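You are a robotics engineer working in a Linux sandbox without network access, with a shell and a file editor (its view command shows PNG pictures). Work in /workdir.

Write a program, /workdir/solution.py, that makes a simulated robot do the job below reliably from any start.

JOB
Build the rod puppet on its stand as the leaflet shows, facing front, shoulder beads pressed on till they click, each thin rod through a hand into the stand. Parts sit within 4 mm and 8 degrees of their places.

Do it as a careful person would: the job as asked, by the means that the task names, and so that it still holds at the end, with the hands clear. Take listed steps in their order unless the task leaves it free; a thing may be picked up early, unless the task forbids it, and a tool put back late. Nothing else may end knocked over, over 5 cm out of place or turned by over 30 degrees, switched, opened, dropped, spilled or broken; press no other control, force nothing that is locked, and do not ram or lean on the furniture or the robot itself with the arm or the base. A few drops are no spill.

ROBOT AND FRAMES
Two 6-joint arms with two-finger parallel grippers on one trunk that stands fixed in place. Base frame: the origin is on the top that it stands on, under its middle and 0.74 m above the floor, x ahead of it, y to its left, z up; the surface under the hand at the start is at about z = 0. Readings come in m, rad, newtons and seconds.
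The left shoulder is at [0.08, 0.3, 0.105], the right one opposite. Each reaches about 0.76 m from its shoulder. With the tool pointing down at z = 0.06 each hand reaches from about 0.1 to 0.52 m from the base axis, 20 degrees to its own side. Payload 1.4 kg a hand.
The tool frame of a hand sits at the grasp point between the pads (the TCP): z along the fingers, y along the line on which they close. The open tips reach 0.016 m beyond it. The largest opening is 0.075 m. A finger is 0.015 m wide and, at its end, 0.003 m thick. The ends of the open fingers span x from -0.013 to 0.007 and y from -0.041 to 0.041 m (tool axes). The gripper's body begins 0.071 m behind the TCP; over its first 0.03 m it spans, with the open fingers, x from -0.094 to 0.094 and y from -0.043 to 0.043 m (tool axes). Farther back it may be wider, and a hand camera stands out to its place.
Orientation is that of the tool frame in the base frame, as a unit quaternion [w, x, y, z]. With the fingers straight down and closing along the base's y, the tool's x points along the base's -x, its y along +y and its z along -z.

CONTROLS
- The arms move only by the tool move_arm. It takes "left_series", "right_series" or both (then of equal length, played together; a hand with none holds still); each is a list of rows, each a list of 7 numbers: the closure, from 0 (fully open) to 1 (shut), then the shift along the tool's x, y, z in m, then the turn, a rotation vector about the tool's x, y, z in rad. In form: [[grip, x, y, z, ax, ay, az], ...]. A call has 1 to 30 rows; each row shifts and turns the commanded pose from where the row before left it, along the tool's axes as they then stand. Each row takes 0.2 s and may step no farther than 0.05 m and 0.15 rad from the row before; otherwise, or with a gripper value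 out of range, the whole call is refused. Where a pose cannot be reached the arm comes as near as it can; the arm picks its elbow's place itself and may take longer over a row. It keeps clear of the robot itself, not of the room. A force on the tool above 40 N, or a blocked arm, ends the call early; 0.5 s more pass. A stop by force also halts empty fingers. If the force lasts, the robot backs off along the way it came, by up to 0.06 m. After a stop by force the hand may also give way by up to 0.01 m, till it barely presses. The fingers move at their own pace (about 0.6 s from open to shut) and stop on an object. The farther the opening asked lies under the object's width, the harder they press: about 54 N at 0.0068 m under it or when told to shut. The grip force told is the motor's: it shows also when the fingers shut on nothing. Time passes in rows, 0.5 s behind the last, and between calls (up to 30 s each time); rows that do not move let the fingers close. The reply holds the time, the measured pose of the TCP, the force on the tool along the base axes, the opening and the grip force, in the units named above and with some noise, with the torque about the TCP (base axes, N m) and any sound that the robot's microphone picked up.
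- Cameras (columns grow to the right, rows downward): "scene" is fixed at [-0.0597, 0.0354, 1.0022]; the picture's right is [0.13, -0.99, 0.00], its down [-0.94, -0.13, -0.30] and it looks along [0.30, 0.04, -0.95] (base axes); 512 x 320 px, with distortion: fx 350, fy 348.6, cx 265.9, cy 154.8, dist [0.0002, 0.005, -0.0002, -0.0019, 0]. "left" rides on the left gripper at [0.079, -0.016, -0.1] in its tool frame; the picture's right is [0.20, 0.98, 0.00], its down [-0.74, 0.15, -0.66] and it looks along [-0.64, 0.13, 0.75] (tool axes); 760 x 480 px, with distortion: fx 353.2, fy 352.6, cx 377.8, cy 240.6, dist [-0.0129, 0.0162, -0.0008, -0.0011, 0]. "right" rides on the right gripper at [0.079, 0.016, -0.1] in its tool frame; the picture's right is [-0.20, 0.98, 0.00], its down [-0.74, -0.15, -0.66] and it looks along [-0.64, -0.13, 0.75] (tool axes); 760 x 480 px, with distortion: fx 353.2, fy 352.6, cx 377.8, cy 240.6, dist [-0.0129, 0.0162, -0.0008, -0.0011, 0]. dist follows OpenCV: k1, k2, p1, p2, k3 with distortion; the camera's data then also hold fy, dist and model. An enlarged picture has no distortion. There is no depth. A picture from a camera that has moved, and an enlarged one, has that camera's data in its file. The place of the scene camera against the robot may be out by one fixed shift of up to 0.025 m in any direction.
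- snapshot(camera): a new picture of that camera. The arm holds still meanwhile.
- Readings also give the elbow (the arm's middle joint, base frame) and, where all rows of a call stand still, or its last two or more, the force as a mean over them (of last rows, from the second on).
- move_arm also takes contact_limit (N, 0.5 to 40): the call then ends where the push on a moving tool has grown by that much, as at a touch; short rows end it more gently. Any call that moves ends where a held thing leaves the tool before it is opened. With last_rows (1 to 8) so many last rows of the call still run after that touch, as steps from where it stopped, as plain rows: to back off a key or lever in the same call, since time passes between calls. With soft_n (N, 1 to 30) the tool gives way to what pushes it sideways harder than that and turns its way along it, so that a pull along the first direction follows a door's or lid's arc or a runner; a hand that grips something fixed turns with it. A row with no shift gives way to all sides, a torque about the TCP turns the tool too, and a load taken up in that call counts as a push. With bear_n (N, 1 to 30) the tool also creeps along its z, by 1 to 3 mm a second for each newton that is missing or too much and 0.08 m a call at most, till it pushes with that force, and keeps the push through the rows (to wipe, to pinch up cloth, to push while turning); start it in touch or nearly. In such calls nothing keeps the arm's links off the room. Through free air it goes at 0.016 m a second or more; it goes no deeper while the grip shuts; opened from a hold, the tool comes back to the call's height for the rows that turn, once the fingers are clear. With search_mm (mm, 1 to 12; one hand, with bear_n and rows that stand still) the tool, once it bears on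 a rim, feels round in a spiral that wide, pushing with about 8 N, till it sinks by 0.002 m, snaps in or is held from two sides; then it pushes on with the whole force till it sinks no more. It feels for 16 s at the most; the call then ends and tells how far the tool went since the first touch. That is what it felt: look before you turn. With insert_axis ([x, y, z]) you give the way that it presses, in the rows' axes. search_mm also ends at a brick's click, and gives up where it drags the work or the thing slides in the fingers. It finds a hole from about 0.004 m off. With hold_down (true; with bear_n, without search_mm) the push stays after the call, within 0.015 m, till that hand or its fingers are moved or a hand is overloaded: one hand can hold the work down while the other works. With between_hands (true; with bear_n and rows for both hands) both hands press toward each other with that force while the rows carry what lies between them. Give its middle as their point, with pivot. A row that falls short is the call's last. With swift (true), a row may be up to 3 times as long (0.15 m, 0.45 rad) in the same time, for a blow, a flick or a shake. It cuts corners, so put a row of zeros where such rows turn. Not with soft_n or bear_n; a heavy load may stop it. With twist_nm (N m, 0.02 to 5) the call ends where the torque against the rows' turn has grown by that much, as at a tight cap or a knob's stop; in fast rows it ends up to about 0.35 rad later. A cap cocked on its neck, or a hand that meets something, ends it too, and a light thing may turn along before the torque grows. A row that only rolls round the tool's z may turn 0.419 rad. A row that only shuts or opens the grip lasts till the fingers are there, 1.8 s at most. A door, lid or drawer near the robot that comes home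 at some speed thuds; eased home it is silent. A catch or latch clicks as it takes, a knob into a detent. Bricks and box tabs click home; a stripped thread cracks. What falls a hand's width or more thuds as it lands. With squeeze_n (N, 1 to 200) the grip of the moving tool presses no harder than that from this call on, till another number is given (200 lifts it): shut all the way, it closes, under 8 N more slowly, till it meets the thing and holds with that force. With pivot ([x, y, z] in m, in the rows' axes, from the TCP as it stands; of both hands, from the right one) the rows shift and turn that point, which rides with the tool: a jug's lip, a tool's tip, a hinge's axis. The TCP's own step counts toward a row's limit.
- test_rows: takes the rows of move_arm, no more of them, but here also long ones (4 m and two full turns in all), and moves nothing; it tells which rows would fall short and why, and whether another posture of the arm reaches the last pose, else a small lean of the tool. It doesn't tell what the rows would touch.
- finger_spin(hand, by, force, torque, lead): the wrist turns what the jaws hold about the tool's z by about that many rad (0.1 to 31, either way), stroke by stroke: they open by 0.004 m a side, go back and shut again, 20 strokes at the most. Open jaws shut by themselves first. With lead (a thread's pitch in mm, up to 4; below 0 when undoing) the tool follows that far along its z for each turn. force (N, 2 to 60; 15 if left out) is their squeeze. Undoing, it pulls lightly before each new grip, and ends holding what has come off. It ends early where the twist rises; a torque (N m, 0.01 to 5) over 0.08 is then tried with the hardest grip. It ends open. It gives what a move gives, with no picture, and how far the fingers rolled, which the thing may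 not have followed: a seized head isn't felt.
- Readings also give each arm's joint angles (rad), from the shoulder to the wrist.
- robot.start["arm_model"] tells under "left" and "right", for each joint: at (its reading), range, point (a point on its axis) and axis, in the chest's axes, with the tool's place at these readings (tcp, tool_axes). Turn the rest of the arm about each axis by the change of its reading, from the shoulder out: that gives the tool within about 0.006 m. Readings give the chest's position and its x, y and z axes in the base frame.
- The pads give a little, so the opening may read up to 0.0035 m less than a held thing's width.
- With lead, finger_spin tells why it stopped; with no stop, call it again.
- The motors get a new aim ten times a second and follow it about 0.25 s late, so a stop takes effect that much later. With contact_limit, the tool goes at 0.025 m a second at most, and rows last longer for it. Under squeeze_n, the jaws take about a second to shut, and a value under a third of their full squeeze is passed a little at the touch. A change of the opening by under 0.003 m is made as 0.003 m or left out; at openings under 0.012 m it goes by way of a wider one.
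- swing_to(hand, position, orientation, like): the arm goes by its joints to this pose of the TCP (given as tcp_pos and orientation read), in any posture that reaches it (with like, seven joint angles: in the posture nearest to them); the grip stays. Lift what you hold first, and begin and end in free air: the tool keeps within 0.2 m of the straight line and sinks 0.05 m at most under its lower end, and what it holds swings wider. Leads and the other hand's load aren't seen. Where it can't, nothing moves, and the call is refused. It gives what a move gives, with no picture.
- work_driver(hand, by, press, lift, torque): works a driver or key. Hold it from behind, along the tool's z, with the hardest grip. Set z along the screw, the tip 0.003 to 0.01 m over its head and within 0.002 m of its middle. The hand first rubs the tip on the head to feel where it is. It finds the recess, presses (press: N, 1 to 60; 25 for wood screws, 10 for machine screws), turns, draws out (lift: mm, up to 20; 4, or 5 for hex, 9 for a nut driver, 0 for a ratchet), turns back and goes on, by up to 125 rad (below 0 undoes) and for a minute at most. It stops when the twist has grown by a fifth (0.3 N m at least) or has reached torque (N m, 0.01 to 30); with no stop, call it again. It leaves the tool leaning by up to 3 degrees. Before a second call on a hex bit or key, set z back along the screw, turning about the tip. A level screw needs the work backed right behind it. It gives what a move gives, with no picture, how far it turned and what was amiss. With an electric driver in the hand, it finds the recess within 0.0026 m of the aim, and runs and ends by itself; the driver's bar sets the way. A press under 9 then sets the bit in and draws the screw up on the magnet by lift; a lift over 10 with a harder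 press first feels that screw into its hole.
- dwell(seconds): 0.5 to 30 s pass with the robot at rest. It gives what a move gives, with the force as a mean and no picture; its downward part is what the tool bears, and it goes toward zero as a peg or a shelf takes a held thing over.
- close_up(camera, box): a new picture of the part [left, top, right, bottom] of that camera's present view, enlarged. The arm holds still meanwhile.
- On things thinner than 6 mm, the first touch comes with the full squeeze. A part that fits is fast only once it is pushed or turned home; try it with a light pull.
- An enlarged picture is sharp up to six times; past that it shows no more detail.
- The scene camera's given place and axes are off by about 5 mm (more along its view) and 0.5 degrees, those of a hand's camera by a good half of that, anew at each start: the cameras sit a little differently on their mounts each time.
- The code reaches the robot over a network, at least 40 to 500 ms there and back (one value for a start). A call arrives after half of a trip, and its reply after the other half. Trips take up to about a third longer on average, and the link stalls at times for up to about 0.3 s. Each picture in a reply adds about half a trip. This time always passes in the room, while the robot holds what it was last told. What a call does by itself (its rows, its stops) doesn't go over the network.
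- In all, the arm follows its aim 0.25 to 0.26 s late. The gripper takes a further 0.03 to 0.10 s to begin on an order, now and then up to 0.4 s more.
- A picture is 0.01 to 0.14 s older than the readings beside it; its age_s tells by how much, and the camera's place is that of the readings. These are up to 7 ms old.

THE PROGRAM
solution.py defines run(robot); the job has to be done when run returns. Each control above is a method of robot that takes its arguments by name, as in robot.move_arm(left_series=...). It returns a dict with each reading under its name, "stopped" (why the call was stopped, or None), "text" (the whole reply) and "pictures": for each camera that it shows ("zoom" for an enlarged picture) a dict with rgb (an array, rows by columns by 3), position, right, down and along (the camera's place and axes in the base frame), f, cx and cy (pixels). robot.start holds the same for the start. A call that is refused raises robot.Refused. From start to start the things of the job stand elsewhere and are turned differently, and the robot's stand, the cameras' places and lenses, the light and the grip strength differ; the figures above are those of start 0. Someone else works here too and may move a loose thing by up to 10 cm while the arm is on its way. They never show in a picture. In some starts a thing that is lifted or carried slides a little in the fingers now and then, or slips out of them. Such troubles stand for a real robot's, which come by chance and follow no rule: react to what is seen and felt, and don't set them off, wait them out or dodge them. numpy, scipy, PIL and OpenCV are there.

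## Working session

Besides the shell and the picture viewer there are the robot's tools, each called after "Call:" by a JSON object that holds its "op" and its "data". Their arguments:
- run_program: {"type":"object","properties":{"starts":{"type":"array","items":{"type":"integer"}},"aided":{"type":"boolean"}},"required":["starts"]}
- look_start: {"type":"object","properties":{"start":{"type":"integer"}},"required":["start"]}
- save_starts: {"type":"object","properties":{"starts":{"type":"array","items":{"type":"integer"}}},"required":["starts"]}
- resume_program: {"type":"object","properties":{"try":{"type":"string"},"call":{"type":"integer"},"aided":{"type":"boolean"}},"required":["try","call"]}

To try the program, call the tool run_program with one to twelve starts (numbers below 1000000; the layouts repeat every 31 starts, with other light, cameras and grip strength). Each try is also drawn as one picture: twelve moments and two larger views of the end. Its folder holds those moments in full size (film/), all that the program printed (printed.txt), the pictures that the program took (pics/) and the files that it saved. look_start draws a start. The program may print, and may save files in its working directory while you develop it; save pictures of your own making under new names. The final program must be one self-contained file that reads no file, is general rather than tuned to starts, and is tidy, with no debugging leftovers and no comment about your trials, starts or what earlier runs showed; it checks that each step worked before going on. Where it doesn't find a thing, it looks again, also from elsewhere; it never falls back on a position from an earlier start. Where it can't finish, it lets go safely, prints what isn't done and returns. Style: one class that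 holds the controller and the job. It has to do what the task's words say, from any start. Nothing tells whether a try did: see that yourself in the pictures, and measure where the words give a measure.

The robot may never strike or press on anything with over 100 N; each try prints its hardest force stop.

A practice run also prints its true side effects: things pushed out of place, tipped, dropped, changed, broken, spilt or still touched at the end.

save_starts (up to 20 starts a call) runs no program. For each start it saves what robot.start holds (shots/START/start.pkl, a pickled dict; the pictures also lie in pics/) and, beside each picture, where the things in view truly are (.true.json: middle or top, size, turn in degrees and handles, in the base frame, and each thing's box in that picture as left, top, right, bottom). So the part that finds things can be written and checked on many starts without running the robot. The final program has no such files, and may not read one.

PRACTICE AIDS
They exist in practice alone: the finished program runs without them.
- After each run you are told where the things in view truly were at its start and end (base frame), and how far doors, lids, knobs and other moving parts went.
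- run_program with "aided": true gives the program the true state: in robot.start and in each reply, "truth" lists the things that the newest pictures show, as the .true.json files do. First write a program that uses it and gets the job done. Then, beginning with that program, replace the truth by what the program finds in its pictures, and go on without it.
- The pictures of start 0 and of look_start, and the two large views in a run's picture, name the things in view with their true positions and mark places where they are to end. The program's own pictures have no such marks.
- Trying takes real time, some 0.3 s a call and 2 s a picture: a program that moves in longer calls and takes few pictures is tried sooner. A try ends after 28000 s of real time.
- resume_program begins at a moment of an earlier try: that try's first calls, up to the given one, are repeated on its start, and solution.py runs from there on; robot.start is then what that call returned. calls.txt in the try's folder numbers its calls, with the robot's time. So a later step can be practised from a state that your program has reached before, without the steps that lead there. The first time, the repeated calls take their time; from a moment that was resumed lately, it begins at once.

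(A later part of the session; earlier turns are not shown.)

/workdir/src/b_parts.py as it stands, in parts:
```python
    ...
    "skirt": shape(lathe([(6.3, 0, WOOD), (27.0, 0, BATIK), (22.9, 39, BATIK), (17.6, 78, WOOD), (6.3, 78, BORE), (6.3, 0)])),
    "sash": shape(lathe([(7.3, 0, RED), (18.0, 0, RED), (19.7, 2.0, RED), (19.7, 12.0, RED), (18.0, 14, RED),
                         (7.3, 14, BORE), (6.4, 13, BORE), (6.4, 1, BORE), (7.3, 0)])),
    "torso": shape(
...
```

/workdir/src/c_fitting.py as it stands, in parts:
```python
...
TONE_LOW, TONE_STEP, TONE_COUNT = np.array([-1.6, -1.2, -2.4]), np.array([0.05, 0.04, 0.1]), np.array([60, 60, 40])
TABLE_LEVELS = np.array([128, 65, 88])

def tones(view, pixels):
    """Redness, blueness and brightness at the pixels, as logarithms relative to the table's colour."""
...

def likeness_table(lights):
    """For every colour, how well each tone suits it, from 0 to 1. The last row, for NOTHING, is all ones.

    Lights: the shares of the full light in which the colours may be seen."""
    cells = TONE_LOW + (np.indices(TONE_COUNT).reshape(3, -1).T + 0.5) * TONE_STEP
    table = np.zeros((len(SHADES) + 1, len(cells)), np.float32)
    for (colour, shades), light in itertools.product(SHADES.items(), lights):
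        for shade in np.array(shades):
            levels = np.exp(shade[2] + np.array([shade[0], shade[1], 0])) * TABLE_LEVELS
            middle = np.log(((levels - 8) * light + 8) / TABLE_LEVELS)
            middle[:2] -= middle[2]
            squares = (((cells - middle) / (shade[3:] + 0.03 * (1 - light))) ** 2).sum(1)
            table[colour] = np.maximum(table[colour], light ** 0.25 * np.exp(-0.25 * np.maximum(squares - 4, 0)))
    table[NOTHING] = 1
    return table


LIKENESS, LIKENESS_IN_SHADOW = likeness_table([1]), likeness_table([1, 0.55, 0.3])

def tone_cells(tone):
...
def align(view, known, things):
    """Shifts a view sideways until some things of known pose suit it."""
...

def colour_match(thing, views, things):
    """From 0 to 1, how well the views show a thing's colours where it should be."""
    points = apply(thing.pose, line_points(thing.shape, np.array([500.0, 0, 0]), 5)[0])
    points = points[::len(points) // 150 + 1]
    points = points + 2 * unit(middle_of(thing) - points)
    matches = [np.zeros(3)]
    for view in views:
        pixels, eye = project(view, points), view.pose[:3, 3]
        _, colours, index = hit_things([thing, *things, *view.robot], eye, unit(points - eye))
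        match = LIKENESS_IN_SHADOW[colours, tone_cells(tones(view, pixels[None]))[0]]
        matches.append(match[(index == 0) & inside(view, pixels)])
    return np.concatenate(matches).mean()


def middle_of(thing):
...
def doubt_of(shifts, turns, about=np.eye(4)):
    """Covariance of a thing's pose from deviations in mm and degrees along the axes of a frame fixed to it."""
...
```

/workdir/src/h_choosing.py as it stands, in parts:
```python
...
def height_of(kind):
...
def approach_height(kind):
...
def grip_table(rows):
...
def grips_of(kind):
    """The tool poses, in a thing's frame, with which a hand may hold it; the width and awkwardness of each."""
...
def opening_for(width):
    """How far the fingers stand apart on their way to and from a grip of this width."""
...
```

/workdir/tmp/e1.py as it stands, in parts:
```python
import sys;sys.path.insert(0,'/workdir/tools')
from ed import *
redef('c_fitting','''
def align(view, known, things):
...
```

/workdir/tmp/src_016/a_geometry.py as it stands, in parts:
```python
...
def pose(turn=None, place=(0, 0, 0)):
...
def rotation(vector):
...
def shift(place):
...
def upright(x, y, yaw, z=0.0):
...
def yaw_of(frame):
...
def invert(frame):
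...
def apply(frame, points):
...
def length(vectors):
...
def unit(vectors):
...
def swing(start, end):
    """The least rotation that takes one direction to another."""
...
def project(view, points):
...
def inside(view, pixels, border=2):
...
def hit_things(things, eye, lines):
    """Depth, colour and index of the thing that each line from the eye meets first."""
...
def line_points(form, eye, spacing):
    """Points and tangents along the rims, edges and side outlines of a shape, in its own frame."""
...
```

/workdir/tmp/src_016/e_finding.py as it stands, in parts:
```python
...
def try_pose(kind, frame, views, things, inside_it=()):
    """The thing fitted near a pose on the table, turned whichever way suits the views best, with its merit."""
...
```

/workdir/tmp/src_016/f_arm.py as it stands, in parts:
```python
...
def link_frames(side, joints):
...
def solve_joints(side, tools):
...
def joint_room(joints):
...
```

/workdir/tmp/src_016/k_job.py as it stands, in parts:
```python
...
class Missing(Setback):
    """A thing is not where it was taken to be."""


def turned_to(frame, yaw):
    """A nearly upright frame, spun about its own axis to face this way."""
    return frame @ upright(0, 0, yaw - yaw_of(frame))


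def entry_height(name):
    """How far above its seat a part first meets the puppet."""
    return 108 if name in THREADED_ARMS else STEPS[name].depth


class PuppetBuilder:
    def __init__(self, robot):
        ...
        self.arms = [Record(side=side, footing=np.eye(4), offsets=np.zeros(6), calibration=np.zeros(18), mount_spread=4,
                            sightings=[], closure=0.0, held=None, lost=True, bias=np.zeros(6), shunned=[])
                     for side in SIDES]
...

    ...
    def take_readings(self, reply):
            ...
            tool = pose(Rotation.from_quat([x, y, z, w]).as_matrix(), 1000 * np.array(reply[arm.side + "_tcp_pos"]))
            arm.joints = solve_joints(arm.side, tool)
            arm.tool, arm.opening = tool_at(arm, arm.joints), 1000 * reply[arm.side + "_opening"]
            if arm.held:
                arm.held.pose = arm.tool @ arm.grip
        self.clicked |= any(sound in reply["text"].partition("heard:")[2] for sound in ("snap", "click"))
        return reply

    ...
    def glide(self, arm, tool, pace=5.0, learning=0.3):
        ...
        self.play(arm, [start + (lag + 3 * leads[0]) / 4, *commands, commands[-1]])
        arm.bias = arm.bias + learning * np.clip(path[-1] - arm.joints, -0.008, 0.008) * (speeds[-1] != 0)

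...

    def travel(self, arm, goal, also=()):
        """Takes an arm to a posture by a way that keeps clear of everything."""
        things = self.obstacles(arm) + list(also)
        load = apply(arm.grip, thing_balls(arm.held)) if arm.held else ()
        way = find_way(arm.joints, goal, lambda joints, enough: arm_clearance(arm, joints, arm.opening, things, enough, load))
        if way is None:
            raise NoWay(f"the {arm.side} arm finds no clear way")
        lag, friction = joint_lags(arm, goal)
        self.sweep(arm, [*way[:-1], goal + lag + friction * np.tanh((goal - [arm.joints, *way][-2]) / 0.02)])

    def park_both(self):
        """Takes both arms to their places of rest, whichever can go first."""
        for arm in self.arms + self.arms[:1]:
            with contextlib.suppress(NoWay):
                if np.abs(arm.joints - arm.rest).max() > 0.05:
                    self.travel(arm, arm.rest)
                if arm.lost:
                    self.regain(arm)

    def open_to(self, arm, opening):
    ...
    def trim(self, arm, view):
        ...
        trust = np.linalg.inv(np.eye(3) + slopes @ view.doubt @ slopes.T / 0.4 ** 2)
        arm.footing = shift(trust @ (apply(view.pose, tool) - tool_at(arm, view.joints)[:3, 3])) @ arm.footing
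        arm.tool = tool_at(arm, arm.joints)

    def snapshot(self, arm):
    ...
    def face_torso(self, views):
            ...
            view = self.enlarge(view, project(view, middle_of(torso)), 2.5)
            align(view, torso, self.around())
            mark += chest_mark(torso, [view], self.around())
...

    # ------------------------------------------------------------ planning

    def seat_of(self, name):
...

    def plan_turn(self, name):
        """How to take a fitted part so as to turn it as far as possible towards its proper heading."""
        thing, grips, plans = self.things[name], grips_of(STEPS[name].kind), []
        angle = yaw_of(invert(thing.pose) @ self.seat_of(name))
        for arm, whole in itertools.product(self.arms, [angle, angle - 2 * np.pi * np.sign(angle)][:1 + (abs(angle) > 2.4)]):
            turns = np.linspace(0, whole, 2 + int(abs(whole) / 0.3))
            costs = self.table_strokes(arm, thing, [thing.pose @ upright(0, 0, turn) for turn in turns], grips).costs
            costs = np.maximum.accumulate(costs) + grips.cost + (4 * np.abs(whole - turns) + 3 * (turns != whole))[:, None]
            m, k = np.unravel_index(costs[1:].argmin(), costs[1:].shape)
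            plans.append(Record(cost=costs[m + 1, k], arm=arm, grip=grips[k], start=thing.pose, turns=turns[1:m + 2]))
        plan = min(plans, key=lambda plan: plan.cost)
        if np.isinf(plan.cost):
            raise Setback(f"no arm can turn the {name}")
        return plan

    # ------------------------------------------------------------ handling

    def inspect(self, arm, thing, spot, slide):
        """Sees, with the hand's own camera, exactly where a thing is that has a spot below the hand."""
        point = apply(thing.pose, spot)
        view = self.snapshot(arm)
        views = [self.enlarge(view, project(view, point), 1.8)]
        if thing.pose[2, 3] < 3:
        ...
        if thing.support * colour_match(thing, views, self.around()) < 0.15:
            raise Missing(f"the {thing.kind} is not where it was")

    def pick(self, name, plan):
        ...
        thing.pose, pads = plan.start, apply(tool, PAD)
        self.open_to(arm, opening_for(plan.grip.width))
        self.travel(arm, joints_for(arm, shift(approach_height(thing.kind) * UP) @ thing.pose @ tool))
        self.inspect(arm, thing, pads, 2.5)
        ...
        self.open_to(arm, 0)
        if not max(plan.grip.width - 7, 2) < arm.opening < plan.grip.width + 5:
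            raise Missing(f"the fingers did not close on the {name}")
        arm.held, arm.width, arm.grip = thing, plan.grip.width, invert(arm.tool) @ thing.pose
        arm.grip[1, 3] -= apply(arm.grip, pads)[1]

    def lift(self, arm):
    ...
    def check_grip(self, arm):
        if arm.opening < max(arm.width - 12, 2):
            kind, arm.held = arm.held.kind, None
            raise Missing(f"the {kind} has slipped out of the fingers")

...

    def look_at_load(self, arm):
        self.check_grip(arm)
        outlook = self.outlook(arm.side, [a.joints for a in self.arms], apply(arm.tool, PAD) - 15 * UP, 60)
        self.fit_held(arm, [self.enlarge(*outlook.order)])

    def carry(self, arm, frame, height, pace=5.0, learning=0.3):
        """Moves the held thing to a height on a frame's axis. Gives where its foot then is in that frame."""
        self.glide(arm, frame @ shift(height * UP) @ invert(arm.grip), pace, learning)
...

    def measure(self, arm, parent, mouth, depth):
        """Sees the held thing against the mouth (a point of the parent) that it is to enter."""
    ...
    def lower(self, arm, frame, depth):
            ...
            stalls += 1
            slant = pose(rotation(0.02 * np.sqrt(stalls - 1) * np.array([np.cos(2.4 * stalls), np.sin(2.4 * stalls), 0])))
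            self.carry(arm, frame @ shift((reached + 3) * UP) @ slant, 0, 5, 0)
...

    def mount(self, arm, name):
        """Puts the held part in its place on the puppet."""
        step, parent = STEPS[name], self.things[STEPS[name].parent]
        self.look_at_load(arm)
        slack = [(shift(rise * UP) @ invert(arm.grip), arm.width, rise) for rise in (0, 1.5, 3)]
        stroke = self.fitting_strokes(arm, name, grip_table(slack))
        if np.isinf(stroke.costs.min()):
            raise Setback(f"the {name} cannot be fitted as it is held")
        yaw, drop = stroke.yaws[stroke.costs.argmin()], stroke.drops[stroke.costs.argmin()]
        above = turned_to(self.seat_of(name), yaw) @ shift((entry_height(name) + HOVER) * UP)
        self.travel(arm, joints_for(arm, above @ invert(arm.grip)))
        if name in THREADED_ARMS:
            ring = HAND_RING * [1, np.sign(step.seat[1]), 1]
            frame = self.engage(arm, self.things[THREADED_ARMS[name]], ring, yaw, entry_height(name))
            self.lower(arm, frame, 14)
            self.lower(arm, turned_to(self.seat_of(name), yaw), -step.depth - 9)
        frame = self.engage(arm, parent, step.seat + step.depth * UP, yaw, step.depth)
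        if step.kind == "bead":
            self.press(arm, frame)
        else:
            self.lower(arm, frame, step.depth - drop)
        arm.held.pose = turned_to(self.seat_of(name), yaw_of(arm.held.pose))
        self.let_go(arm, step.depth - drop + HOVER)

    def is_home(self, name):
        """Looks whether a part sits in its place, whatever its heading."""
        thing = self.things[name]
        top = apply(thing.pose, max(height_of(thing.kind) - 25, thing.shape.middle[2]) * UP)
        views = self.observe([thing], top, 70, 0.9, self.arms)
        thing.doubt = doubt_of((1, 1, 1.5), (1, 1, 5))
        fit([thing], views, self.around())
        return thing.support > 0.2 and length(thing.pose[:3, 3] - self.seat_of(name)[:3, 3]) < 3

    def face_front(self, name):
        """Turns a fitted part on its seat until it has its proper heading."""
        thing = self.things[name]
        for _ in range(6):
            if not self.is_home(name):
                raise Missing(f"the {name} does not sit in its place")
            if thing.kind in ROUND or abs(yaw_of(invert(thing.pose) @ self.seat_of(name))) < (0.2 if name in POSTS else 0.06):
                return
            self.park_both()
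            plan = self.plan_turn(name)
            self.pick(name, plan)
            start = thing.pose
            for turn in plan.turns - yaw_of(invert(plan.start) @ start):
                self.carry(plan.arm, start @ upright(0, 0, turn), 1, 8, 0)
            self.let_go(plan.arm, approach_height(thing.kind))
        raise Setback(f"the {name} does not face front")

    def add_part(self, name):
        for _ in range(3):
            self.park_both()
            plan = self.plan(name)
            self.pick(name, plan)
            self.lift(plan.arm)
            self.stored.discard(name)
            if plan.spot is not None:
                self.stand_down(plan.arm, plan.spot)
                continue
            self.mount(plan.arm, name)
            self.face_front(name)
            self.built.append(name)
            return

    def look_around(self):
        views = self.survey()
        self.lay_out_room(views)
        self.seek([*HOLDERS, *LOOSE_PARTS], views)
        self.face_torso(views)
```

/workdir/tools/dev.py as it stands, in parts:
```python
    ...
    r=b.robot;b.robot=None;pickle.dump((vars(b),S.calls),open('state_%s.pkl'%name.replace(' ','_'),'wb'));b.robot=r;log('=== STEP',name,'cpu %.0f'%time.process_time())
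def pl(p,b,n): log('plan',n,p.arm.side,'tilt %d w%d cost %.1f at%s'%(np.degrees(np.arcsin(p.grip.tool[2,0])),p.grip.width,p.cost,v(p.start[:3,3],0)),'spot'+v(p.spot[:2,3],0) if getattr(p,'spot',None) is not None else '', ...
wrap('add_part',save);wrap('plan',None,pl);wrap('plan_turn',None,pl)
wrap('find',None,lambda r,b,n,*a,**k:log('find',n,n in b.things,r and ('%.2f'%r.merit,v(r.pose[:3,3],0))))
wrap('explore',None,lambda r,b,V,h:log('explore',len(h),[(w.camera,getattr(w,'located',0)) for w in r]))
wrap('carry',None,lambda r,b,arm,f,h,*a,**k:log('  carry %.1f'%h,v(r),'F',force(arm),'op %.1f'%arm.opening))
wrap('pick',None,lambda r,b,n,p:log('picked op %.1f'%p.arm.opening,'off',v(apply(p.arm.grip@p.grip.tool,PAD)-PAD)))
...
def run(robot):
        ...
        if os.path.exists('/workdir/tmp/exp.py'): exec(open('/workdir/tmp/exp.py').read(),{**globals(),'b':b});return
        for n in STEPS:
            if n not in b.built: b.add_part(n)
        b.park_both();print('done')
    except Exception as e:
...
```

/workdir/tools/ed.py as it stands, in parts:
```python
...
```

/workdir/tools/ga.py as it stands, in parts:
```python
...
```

View /workdir/tmp/m.jpg

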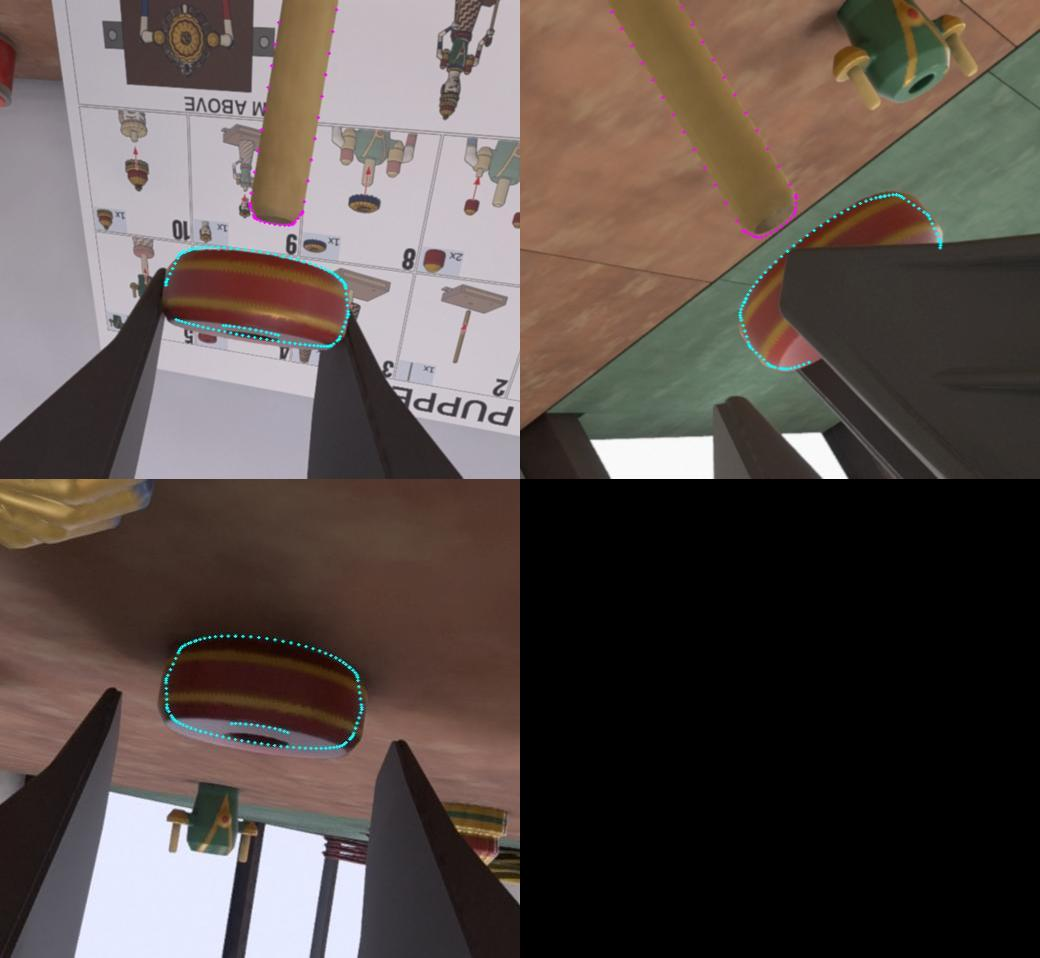

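```bash
cd /workdir; cat > tmp/e2.py <<'E'
import sys;sys.path.insert(0,'/workdir/tools')
from ed import *
sub('b_parts','''(19.7, 2.0, RED), (19.7, 12.0, RED), (18.0, 14, RED),
                         (7.3, 14, BORE)''','''(19.7, 1.6, RED), (19.9, 2.7, GOLD), (20, 4.3, RED),
                         (20, 9.7, GOLD), (19.9, 11.3, RED), (19.7, 12.4, RED), (18.0, 14, RED),
                         (7.3, 14, BORE)''')
redef('c_fitting','''
def likeness_table(lights):
    """For every colour, how well each tone suits it, from 0 to 1. The last row, for NOTHING, is all ones.

    Lights: the ways in which the colours may be seen, each as a share of the full light, a sheen and a weight."""
    cells = TONE_LOW + (np.indices(TONE_COUNT).reshape(3, -1).T + 0.5) * TONE_STEP
    table = np.zeros((len(SHADES) + 1, len(cells)), np.float32)
    for (colour, shades), (light, sheen, weight) in itertools.product(SHADES.items(), lights):
        for shade in np.array(shades):
            levels = np.exp(shade[2] + np.array([shade[0], shade[1], 0])) * TABLE_LEVELS
            middle = np.log(((levels - 8) * light + 8 + sheen * SHEEN_LEVELS) / TABLE_LEVELS)
            middle[:2] -= middle[2]
            squares = (((cells - middle) / (shade[3:] + 0.03 * (1 - light))) ** 2).sum(1)
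            table[colour] = np.maximum(table[colour], weight * np.exp(-0.25 * np.maximum(squares - 4, 0)))
    table[NOTHING] = 1
    return table
''')
sub('c_fitting','TABLE_LEVELS = np.array([128, 65, 88])','TABLE_LEVELS, SHEEN_LEVELS = np.array([128, 65, 88]), np.array([92, 84, 88])')
sub('c_fitting','LIKENESS, LIKENESS_IN_SHADOW = likeness_table([1]), likeness_table([1, 0.55, 0.3])','''LIKENESS = likeness_table([(1, 0, 1)])
LIKENESS_IN_SHADOW = likeness_table([(1, 0, 1), (0.55, 0, 0.86), (0.3, 0, 0.74), (0.6, 0.2, 0.7), (0.6, 0.6, 0.5)])''')
K='k_job'
sub(K,'return 108 if name in THREADED_ARMS else STEPS[name].depth','return 108 if STEPS[name].kind == "thin rod" else STEPS[name].depth')
redef(K,'''
    def regain(self, arm, q):
        """Commands a posture close by outright. The rows build on the last command, which may have strayed."""
        tool, sign = link_frames(arm.side, q)[3], SIDES[arm.side]
        x, y, z, w = Rotation.from_matrix(tool[:3, :3]).as_quat()
        like = np.array([-sign * q[0], q[1], 0, q[2], q[3], sign * q[4] + np.pi / 2, -sign * q[5]])
        with contextlib.suppress(self.robot.Refused):
            self.take_readings(self.robot.swing_to(hand=arm.side, position=(tool[:3, 3] / 1000).tolist(),
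                                                   orientation=[w, x, y, z], like=like.tolist()))
            arm.command, arm.lost, arm.bias = q, False, np.zeros(6)
''')
redef(K,'''
    def travel(self, arm, goal, also=()):
        """Takes an arm to a posture by a way that keeps clear of everything."""
        things = self.obstacles(arm) + list(also)
        load = apply(arm.grip, thing_balls(arm.held)) if arm.held else ()
        way = find_way(arm.joints, goal, lambda joints, enough: arm_clearance(arm, joints, arm.opening, things, enough, load))
        if way is None:
            raise NoWay(f"the {arm.side} arm finds no clear way")
        if arm.lost:
            self.regain(arm, arm.joints + joint_lags(arm, arm.joints)[0] - arm.bias)
        lag, friction = joint_lags(arm, goal)
        self.sweep(arm, [*way[:-1], goal + lag + friction * np.tanh((goal - [arm.joints, *way][-2]) / 0.02)])
''')
sub(K,'''                    self.travel(arm, arm.rest)
                if arm.lost:
                    self.regain(arm)
''','''                    self.travel(arm, arm.rest)
''')
sub(K,'            self.regain(arm)\n','            self.regain(arm, arm.joints)\n')
sub(K,'''        arm.bias = arm.bias + learning''','''        arm.lost = True
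        arm.bias = arm.bias + learning''')
sub(K,'align(view, torso, self.around())','align(view, [torso], self.around())')
sub(K,'''        arm.footing = shift(trust @ (apply(view.pose, tool) - tool_at(arm, view.joints)[:3, 3])) @ arm.footing
        arm.tool = tool_at(arm, arm.joints)
''','''        self.correct(arm, trust @ (apply(view.pose, tool) - tool_at(arm, view.joints)[:3, 3]))

    def correct(self, arm, error):
        """Notes that an arm, with its load, lies this far from where it was taken to be."""
        arm.footing = shift(error) @ arm.footing
        arm.tool = tool_at(arm, arm.joints)
        if arm.held:
            arm.held.pose = arm.tool @ arm.grip
''')
sub(K,'''            arm.joints = solve_joints(arm.side, tool)
            arm.tool, arm.opening = tool_at(arm, arm.joints), 1000 * reply[arm.side + "_opening"]
            if arm.held:
                arm.held.pose = arm.tool @ arm.grip
''','''            arm.joints, arm.opening = solve_joints(arm.side, tool), 1000 * reply[arm.side + "_opening"]
            self.correct(arm, np.zeros(3))
''')
sub(K,'''        arm.held, arm.width, arm.grip = thing, plan.grip.width, invert(arm.tool) @ thing.pose
        arm.grip[1, 3] -= apply(arm.grip, pads)[1]
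''','''        grip = invert(arm.tool) @ thing.pose @ shift(pads)
        squared = swing(grip[:3, 2], grip[:3, 2] * [1, 0, 1]) @ grip[:3, :3]
        arm.held, arm.width = thing, plan.grip.width
        arm.grip = arm.first_grip = pose(squared, grip[:3, 3] * [1, 0, 1]) @ shift(-pads)
''')
redef(K,'''
    def fit_held(self, arm, views, slide, partners=()):
        """Fits the held thing, and those it is to meet, to the views, allowing that it has slid in the fingers."""
        thing, movers, pads = arm.held, [*partners, arm.held], invert(arm.grip) @ shift(PAD)
        thing.pose = arm.tool @ pose(arm.first_grip[:3, :3], PAD) @ shift(-pads[:3, 3])
        priors, results = [(mover.pose, mover.doubt) for mover in movers], []
        for slip, swivel, price in ((0, 1, 0), (3, 6, 0.05), (8, 15, 0.1)):
            for mover, prior in zip(movers, priors):
                mover.pose, mover.doubt = prior
            thing.doubt = (doubt_of((slide + slip, slide, slide + slip), (0.7, swivel, 0.7), pads)
                           + doubt_of(0, (0, 0, 3 + swivel)))
            fit(movers, views, self.around())
            results.append((thing.support - price, slip, [dict(vars(mover)) for mover in movers]))
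            if results[-1][0] > (0.45 if slip else 0.75):
                break
        _, slid, states = max(results, key=lambda result: result[0])
        for mover, state in zip(movers, states):
            vars(mover).update(state)
        if thing.support < 0.2:
            raise Setback(f"the {thing.kind} is not seen in the hand")
        if slid:
            arm.first_grip = invert(arm.tool) @ thing.pose
''')
redef(K,'''
    def look_at_load(self, arm):
        self.check_grip(arm)
        outlook = self.outlook(arm.side, [a.joints for a in self.arms], apply(arm.tool, PAD) - 15 * UP, 60)
        self.fit_held(arm, [self.enlarge(*outlook.order)], 1.5)
        arm.grip = invert(arm.tool) @ arm.held.pose
''')
redef(K,'''
    def measure(self, arm, name, mouth, depth):
        """Sees the held thing against the mouth (a point of the named thing) that it is to enter. Gives the frame there."""
        parent, thing = self.things[name], arm.held
        path = joints_for(arm, np.array([shift(-down * UP) @ arm.tool for down in np.linspace(0, depth + HOVER, 4)]))
        swept = [part for joints in path[joint_room(path) > -0.5] for part in arm_things(arm, joints, WIDEST)]
        known, place = parent.pose, apply(parent.pose, mouth)
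        views = self.observe([parent, thing], (place + thing.pose[:3, 3]) / 2, 55, 0.55, [self.other(arm)], swept)
        self.line_up(name, views)
        known = parent.pose
        try:
            parent.doubt = doubt_of(0.3, 0.1) if name == "stand" else doubt_of((1, 1, 0.4), (0.7, 0.7, 3), shift(mouth))
            self.fit_held(arm, views, 3, [parent])
            seen = parent.pose @ shift(mouth)
        finally:
            parent.pose = known
        if parent.support < 0.2:
            raise Setback(f"the {name} is not seen")
        frame = pose(seen[:3, :3], apply(known, mouth))
        thing.pose, pads = frame @ invert(seen) @ thing.pose, apply(invert(arm.grip), PAD)
        error = apply(thing.pose, pads) - apply(arm.tool, PAD)
        arm.grip = invert(shift(error) @ arm.tool) @ thing.pose
        self.correct(arm, error)
        return frame
''')
sub(K,'''    def measure(self''','''    def note_heading(self, name, yaw):
        """Notes that a part sits in its place with this heading; what it bears has turned with it."""
        thing = self.things[name]
        change, thing.pose = yaw - yaw_of(thing.pose), turned_to(self.seat_of(name), yaw)
        for child in self.built:
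            if STEPS[child].parent == name:
                self.note_heading(child, yaw_of(self.things[child].pose) + change)

    def line_up(self, name, views):
        """Shifts the views to suit the stand or a fitted part, and sees how far that part has turned."""
        thing = self.things[name]
        if name in STEPS and thing.kind not in ROUND:
            for view in views:
                align(view, [self.things[n] for n in {"main rod", "skirt", "sash", STEPS[name].parent}], self.around())
            thing.doubt = doubt_of((1, 1, 0.5), (1, 1, 10))
            fit([thing], views, self.around(*(self.things[n] for n in self.built if STEPS[n].parent == name)))
            self.note_heading(name, yaw_of(thing.pose))
        for view in views:
            align(view, [thing], self.around())

    def measure(self''')
sub(K,'''        known, place = parent.pose, apply(parent.pose, mouth)
        views = self.observe([parent, thing], (place + thing.pose[:3, 3]) / 2, 55''','''        point = (apply(parent.pose, mouth) + thing.pose[:3, 3]) / 2
        views = self.observe([parent, thing], point, 55''')
redef(K,'''
    def engage(self, arm, name, mouth, yaw, depth):
        """Brings the held thing's foot a little way into, or onto, the named thing's mouth. Gives the frame there."""
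        misses = 0
        for _ in range(12):
            frame = turned_to(self.measure(arm, name, mouth, depth), yaw)
            foot = apply(invert(frame), arm.held.pose[:3, 3])
            if not 2 < foot[2] < 12 or length(foot[:2]) > 5:
                if foot[2] < 2:
                    self.glide(arm, shift((6 - foot[2]) * UP) @ arm.tool)
                self.carry(arm, frame, 8)
                continue
            frame = frame @ shift(0.7 * spiral(misses - 1))
            for _ in range(4):
                foot = self.carry(arm, frame, 3, 2.5)
                if length(foot[:2]) < 0.7 and foot[2] < 6:
                    break
            if self.enter(arm, frame, foot[2]):
                return frame
            misses += 1
            self.carry(arm, frame, 7, learning=0)
        raise Setback(f"the {arm.held.kind} does not go onto the {name}")

    def enter(self, arm, frame, height):
        """Lowers the held thing in short steps, which press only lightly. Tells whether it got past the mouth."""
        stalls = 0
        while height > -3.7 and stalls < 2:
            before, height = height, self.carry(arm, frame, min(height - 3.5, -2), 2, 0)[2]
            stalls += before - height < 1.2
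        return height <= -3.7
''')
sub(K,'''def entry_height(name):''','''def spiral(count):
    """The count-th of some level offsets that spread out evenly from zero."""
    return np.sqrt(max(count, 0)) * np.array([np.cos(2.4 * count), np.sin(2.4 * count), 0])


def entry_height(name):''')
sub(K,'''pose(rotation(0.02 * np.sqrt(stalls - 1) * np.array([np.cos(2.4 * stalls), np.sin(2.4 * stalls), 0])))''','pose(rotation(0.02 * spiral(stalls - 1)))')
redef(K,'''
    def mount(self, arm, name):
        """Puts the held part in its place on the puppet."""
        step = STEPS[name]
        self.look_at_load(arm)
        slack = [(shift(rise * UP) @ invert(arm.grip), arm.width, rise) for rise in (0, 1.5, 3)]
        stroke = self.fitting_strokes(arm, name, grip_table(slack))
        if np.isinf(stroke.costs.min()):
            raise Setback(f"the {name} cannot be fitted as it is held")
        yaw, drop = stroke.yaws[stroke.costs.argmin()], stroke.drops[stroke.costs.argmin()]
        above = turned_to(self.seat_of(name), yaw) @ shift((entry_height(name) + HOVER) * UP)
        self.travel(arm, joints_for(arm, above @ invert(arm.grip)))
        self.check_grip(arm)
        if step.kind == "thin rod":
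            ring = HAND_RING * [1, np.sign(step.seat[1]), 1]
            self.lower(arm, self.engage(arm, step.above, ring, yaw, entry_height(name)), 14)
            self.lower(arm, turned_to(self.seat_of(name), yaw), -step.depth - 11)
            self.note_heading(step.above, yaw_of(self.seat_of(step.above)))
        for _ in range(3):
            frame = self.engage(arm, step.parent, step.seat + step.depth * UP, yaw, step.depth)
            if step.kind != "bead":
                self.lower(arm, frame, step.depth - drop)
                break
            if self.press(arm, frame):
                break
        else:
            raise Setback(f"the {name} does not click")
        self.note_heading(name, yaw_of(arm.held.pose))
        self.let_go(arm, step.depth - drop + HOVER)
''')
redef(K,'''
    def is_home(self, name):
        """Looks whether a part sits in its place, and notes its heading."""
        thing, below = self.things[name], self.things[STEPS[name].above]
        reach = max(0.65 * height_of(thing.kind), 55)
        views = self.observe([thing, below], middle_of(thing), reach, 1, self.arms)
        known = below.pose, thing.pose
        for view in views:
            align(view, [self.things[n] for n in {"stand", name, *self.built}], self.around())
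        below.doubt, thing.doubt = doubt_of((1, 1, 0.4), (1, 1, 5)), doubt_of((1, 1, 2), (1, 1, 8))
        fit([below, thing], views, self.around())
        touch = known[0][:3, 3] if thing.kind == "thin rod" else known[1][:3, 3]
        gap = apply(thing.pose @ invert(known[1]), touch) - apply(below.pose @ invert(known[0]), touch)
        below.pose = known[0]
        self.note_heading(name, yaw_of(thing.pose))
        self.gap = gap
        return thing.support > 0.2 and gap[2] < 2 + 2 * np.sqrt(thing.doubt[2, 2])
''')
E
python tmp/e2.py
python - <<'E'
import re
s=open('/workdir/tools/dev.py').read()
s=re.sub(r"wrap\('measure'.*\n","wrap('measure',None,lambda r,b,arm,par,m,*a:log(' measured',v(arm.held.pose[:3,3]-r[:3,3]),'tilt',v(np.degrees(arm.held.pose[:2,2])),v(np.degrees(r[:2,2]))))\n",s)
s=re.sub(r"wrap\('is_home'.*\n","wrap('is_home',None,lambda r,b,n:log('home',n,r,v(b.gap),'yaw %.1f'%np.degrees(yaw_of(invert(b.seat_of(n))@b.things[n].pose))))\n",s)
s=s.replace("log('  carry %.1f'%h,v(r)","log('  carry %.1f'%h,v(upright(0,0,yaw_of(f))[:3,:3]@r)")
open('/workdir/tools/dev.py','w').write(s)
E
cd tools && python -c "import dev"
```

```text
(no output)
```

```bash
cd /workdir; cat > tmp/e3.py <<'E'
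import sys;sys.path.insert(0,'/workdir/tools')
from ed import *
K='k_job'
redef('c_fitting','''
def colour_match(thing, views, things, unseen=0.0):
    """From 0 to 1, how well the views show a thing's colours where it should be; or the value for an unseen thing."""
    points = apply(thing.pose, line_points(thing.shape, np.array([500.0, 0, 0]), 5)[0])
    points = points[::len(points) // 150 + 1]
    points = points + 2 * unit(middle_of(thing) - points)
    matches = [np.full(3 + int(12 * unseen), unseen)]
    for view in views:
        pixels, eye = project(view, points), view.pose[:3, 3]
        _, colours, index = hit_things([thing, *things, *view.robot], eye, unit(points - eye))
        match = LIKENESS_IN_SHADOW[colours, tone_cells(tones(view, pixels[None]))[0]]
        matches.append(match[(index == 0) & inside(view, pixels)])
    return np.concatenate(matches).mean()
''')
sub(K,'''    """A thing is not where it was taken to be."""
''','''    """A thing is not where it was taken to be."""

    def __init__(self, thing, trouble):
        super().__init__(f"the {thing.kind} {trouble}")
        self.thing = thing
''')
sub(K,'Missing(f"the {thing.kind} is not where it was")','Missing(thing, "is not where it was")')
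sub(K,'Missing(f"the fingers did not close on the {name}")','Missing(thing, "is not between the fingers")')
sub(K,'''            kind, arm.held = arm.held.kind, None
            raise Missing(f"the {kind} has slipped out of the fingers")''','''            thing, arm.held = arm.held, None
            raise Missing(thing, "has slipped out of the fingers")''')
sub(K,'Missing(f"the {name} does not sit in its place")','Missing(thing, "does not sit in its place")')
sub(K,'''np.tanh((goal - [arm.joints, *way][-2]) / 0.02)])
''','''np.tanh((goal - [arm.joints, *way][-2]) / 0.02)])
        arm.hover = arm.tool[2, 3]

    def withdraw(self, arm):
        """Draws a hand straight up to the height from which it went down."""
        low = arm.tool
        for rise in np.arange(arm.hover - low[2, 3], 5, -25)[::-1]:
            self.glide(arm, shift(rise * UP) @ low, learning=0)
''')
sub(K,'''        lag, friction = joint_lags(arm, goal)
        self.sweep''','''        (lag, friction), arm.hover = joint_lags(arm, goal), 0
        self.sweep''')
sub(K,'lost=True, bias','lost=True, hover=0, width=WIDEST, bias')
sub(K,'''        self.open_to(arm, opening_for(plan.grip.width))
''','''        arm.width = plan.grip.width
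        self.open_to(arm, opening_for(arm.width))
''')
sub(K,'arm.held, arm.width = thing, plan.grip.width','arm.held = thing')
sub(K,'max(plan.grip.width - 7, 2) < arm.opening < plan.grip.width + 5','max(arm.width - 7, 2) < arm.opening < arm.width + 5')
sub(K,'''    # ------------------------------------------------------------ planning
''','''    def forget(self, thing):
        """Strikes a thing from what is known. A holder and the parts in it go together."""
        names = {name for name, known in self.things.items() if known is thing}
        for holder, parts in HOLDERS.items():
            group = {holder} | self.stored & set(parts)
            names |= group if names & group else set()
        self.things = {name: known for name, known in self.things.items() if name not in names}
        self.built = [name for name in self.built if name not in names]

    def take_stock(self):
        """Looks whether the loose things are still where they were, and finds those that are not."""
        scene = self.add_robot(self.view_of("scene", self.robot.snapshot(camera="scene")["pictures"]["scene"]))
        scene.pose, scene.error = self.scene.pose, self.scene.error
        names = [name for name in [*HOLDERS, *LOOSE_PARTS, *ROD_HOLES, *POSTS] if name not in [*self.stored, *self.built]]
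        for thing in [self.things[name] for name in names if name in self.things]:
            if bare_share(thing, scene, self.around()) > 0.5:
                views = [self.enlarge(scene, project(scene, middle_of(thing)), 3.5)]
                if try_pose(thing.kind, thing.pose, views, self.around(thing)).merit < 0.15:
                    self.forget(thing)
        missing = [name for name in names if name not in self.things]
        if missing:
            views = self.scan_table() + [self.snapshot(arm) for arm in self.arms]
            self.seek(missing, views)
            if "torso" in missing:
                self.face_torso(views)
            self.park_both()

    # ------------------------------------------------------------ planning
''')
redef('c_fitting','''
def colour_match(thing, views, things):
    """From 0 to 1, how well the views show a thing's colours where it should be."""
    matches = [LIKENESS_IN_SHADOW[surface_tones(thing, view, things)] for view in views]
    return np.concatenate([np.zeros(3), *matches]).mean()


def bare_share(thing, view, things):
    """From 0 to 1, how much bare table a view shows where a thing should be."""
    colours, cells = surface_tones(thing, view, things)
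    return np.sum(LIKENESS_IN_SHADOW[TABLE, cells] > LIKENESS_IN_SHADOW[colours, cells] + 0.1) / (len(cells) + 10)
''')
sub('c_fitting','def colour_match(','''def surface_tones(thing, view, things):
    """The colours that a view should show at some points of a thing, and the cells of the tones that it has there."""
    points = apply(thing.pose, line_points(thing.shape, np.array([500.0, 0, 0]), 5)[0])
    points = points[::len(points) // 150 + 1]
    points = points + 2 * unit(middle_of(thing) - points)
    pixels, eye = project(view, points), view.pose[:3, 3]
    _, colours, index = hit_things([thing, *things, *view.robot], eye, unit(points - eye))
    shown = (index == 0) & inside(view, pixels)
    return colours[shown], tone_cells(tones(view, pixels[None]))[0, shown]


def colour_match(''')
redef(K,'''
    def add_part(self, name):
        """Does whatever a part still needs in order to sit in its place."""
        for _ in range(4):
            if name in self.built:
                return self.face_front(name)
            if not any(arm.held for arm in self.arms):
                self.fetch(name)
            for arm in self.arms:
                if arm.held:
                    self.mount(arm, name)
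        raise Setback(f"no arm gets hold of the {name} in a way that suits")

    def recover(self, setback):
        """Gets the hands clear after a setback. A loose part stays in the hand that holds it."""
        if isinstance(setback, Missing):
            self.forget(setback.thing)
        for arm in self.arms:
            with contextlib.suppress(Setback):
                if any(arm.held is self.things.get(name, False) for name in [*self.built, *self.stored]):
                    arm.held = None
                if not arm.held and arm.closure == 1:
                    self.open_to(arm, opening_for(arm.width))
                self.withdraw(arm)

    def persist(self, action, *arguments):
        """Takes up an action again after each setback, a few times."""
        for _ in range(6):
            try:
                return action(*arguments)
            except Setback as setback:
                self.recover(setback)
        return action(*arguments)

    def build(self):
        for name in STEPS:
            if name == "collar" or name == "first thin rod":
                self.persist(self.face_front, "torso")
            if name not in self.built:
                self.persist(self.add_part, name)
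        self.park_both()
''')
sub(K,'''    def add_part(''','''    def fetch(self, name):
        """Takes a part up; if no arm can fit it from where it is, stands it down again in a better place."""
        self.park_both()
        self.take_stock()
        plan = self.plan(name)
        self.pick(name, plan)
        self.stored.discard(name)
        self.lift(plan.arm)
        if plan.spot is not None:
            self.stand_down(plan.arm, plan.spot)

    def add_part(''')
sub(K,'''        self.let_go(arm, step.depth - drop + HOVER)''','''        self.built.append(name)
        self.let_go(arm, step.depth - drop + HOVER)''')
redef(K,'''
    def plan_turn(self, name):
        """How to take a fitted part, or a bead on it, so as to turn it as far as possible to its proper heading."""
        frame, plans = self.things[name].pose, []
        angle = yaw_of(invert(frame) @ self.seat_of(name))
        beads = [n for n in self.built if STEPS[n].kind == "bead" and STEPS[n].parent == name]
        ways_round = [angle, angle - 2 * np.pi * np.sign(angle)][:1 + (abs(angle) > 2.4)]
        for arm, whole, handle in itertools.product(self.arms, ways_round, beads or [name]):
            thing, turns = self.things[handle], np.linspace(0, whole, 2 + int(abs(whole) / 0.3))
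            moves = [frame @ upright(0, 0, turn) @ invert(frame) for turn in turns]
            grips = grips_of(thing.kind)
            strokes = self.table_strokes(arm, thing, np.array(moves) @ thing.pose, grips)
            shortfall = 4 * np.abs(whole - turns) + 3 * (turns != whole)
            costs = (np.maximum.accumulate(strokes.costs) + grips.cost + shortfall[:, None])[1:]
            m, k = np.unravel_index(costs.argmin(), costs.shape)
            plans.append(Record(cost=costs[m, k], arm=arm, handle=handle, grip=grips[k], start=strokes.poses[0, k],
                                moves=moves[1:m + 2], turn=turns[m + 1]))
        plan = min(plans, key=lambda plan: plan.cost)
        if np.isinf(plan.cost):
            raise Setback(f"no arm can turn the {name}")
        return plan
''')
sub(K,'''            self.pick(name, plan)
            start = thing.pose
            for turn in plan.turns - yaw_of(invert(plan.start) @ start):
                self.carry(plan.arm, start @ upright(0, 0, turn), 1, 8, 0)
            self.let_go(plan.arm, approach_height(thing.kind))
''','''            heading = yaw_of(thing.pose) + plan.turn
            self.pick(plan.handle, plan)
            error = shift(plan.arm.held.pose[:3, 3] - plan.start[:3, 3])
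            for move in plan.moves + plan.moves[-1:]:
                self.carry(plan.arm, error @ move @ plan.start, 0.5, 5)
            self.note_heading(name, heading)
            self.let_go(plan.arm, approach_height(plan.arm.held.kind))
''')
s=open('/workdir/tools/dev.py').read()
s=s.replace('''        for n in STEPS:
            if n not in b.built: b.add_part(n)
        b.park_both();print('done')''','''        b.build();print('done')''')
s=s.replace("wrap('add_part',save);","wrap('persist',lambda b,f,*a:f.__name__=='g' or save(b,f.__name__[0]+' '+a[0]));wrap('forget',lambda b,t:log('FORGET',t.kind));")
s=s.replace("v(getattr(p,'turns',[])[-1:],2)","v(getattr(p,'turn',0),2)")
open('/workdir/tools/dev.py','w').write(s)
E
python tmp/e3.py; cd tools && python -c "import dev"; cat ../solution.py
```

```text
import sys;sys.path.insert(0,'/workdir/tools')
from dev import run
```

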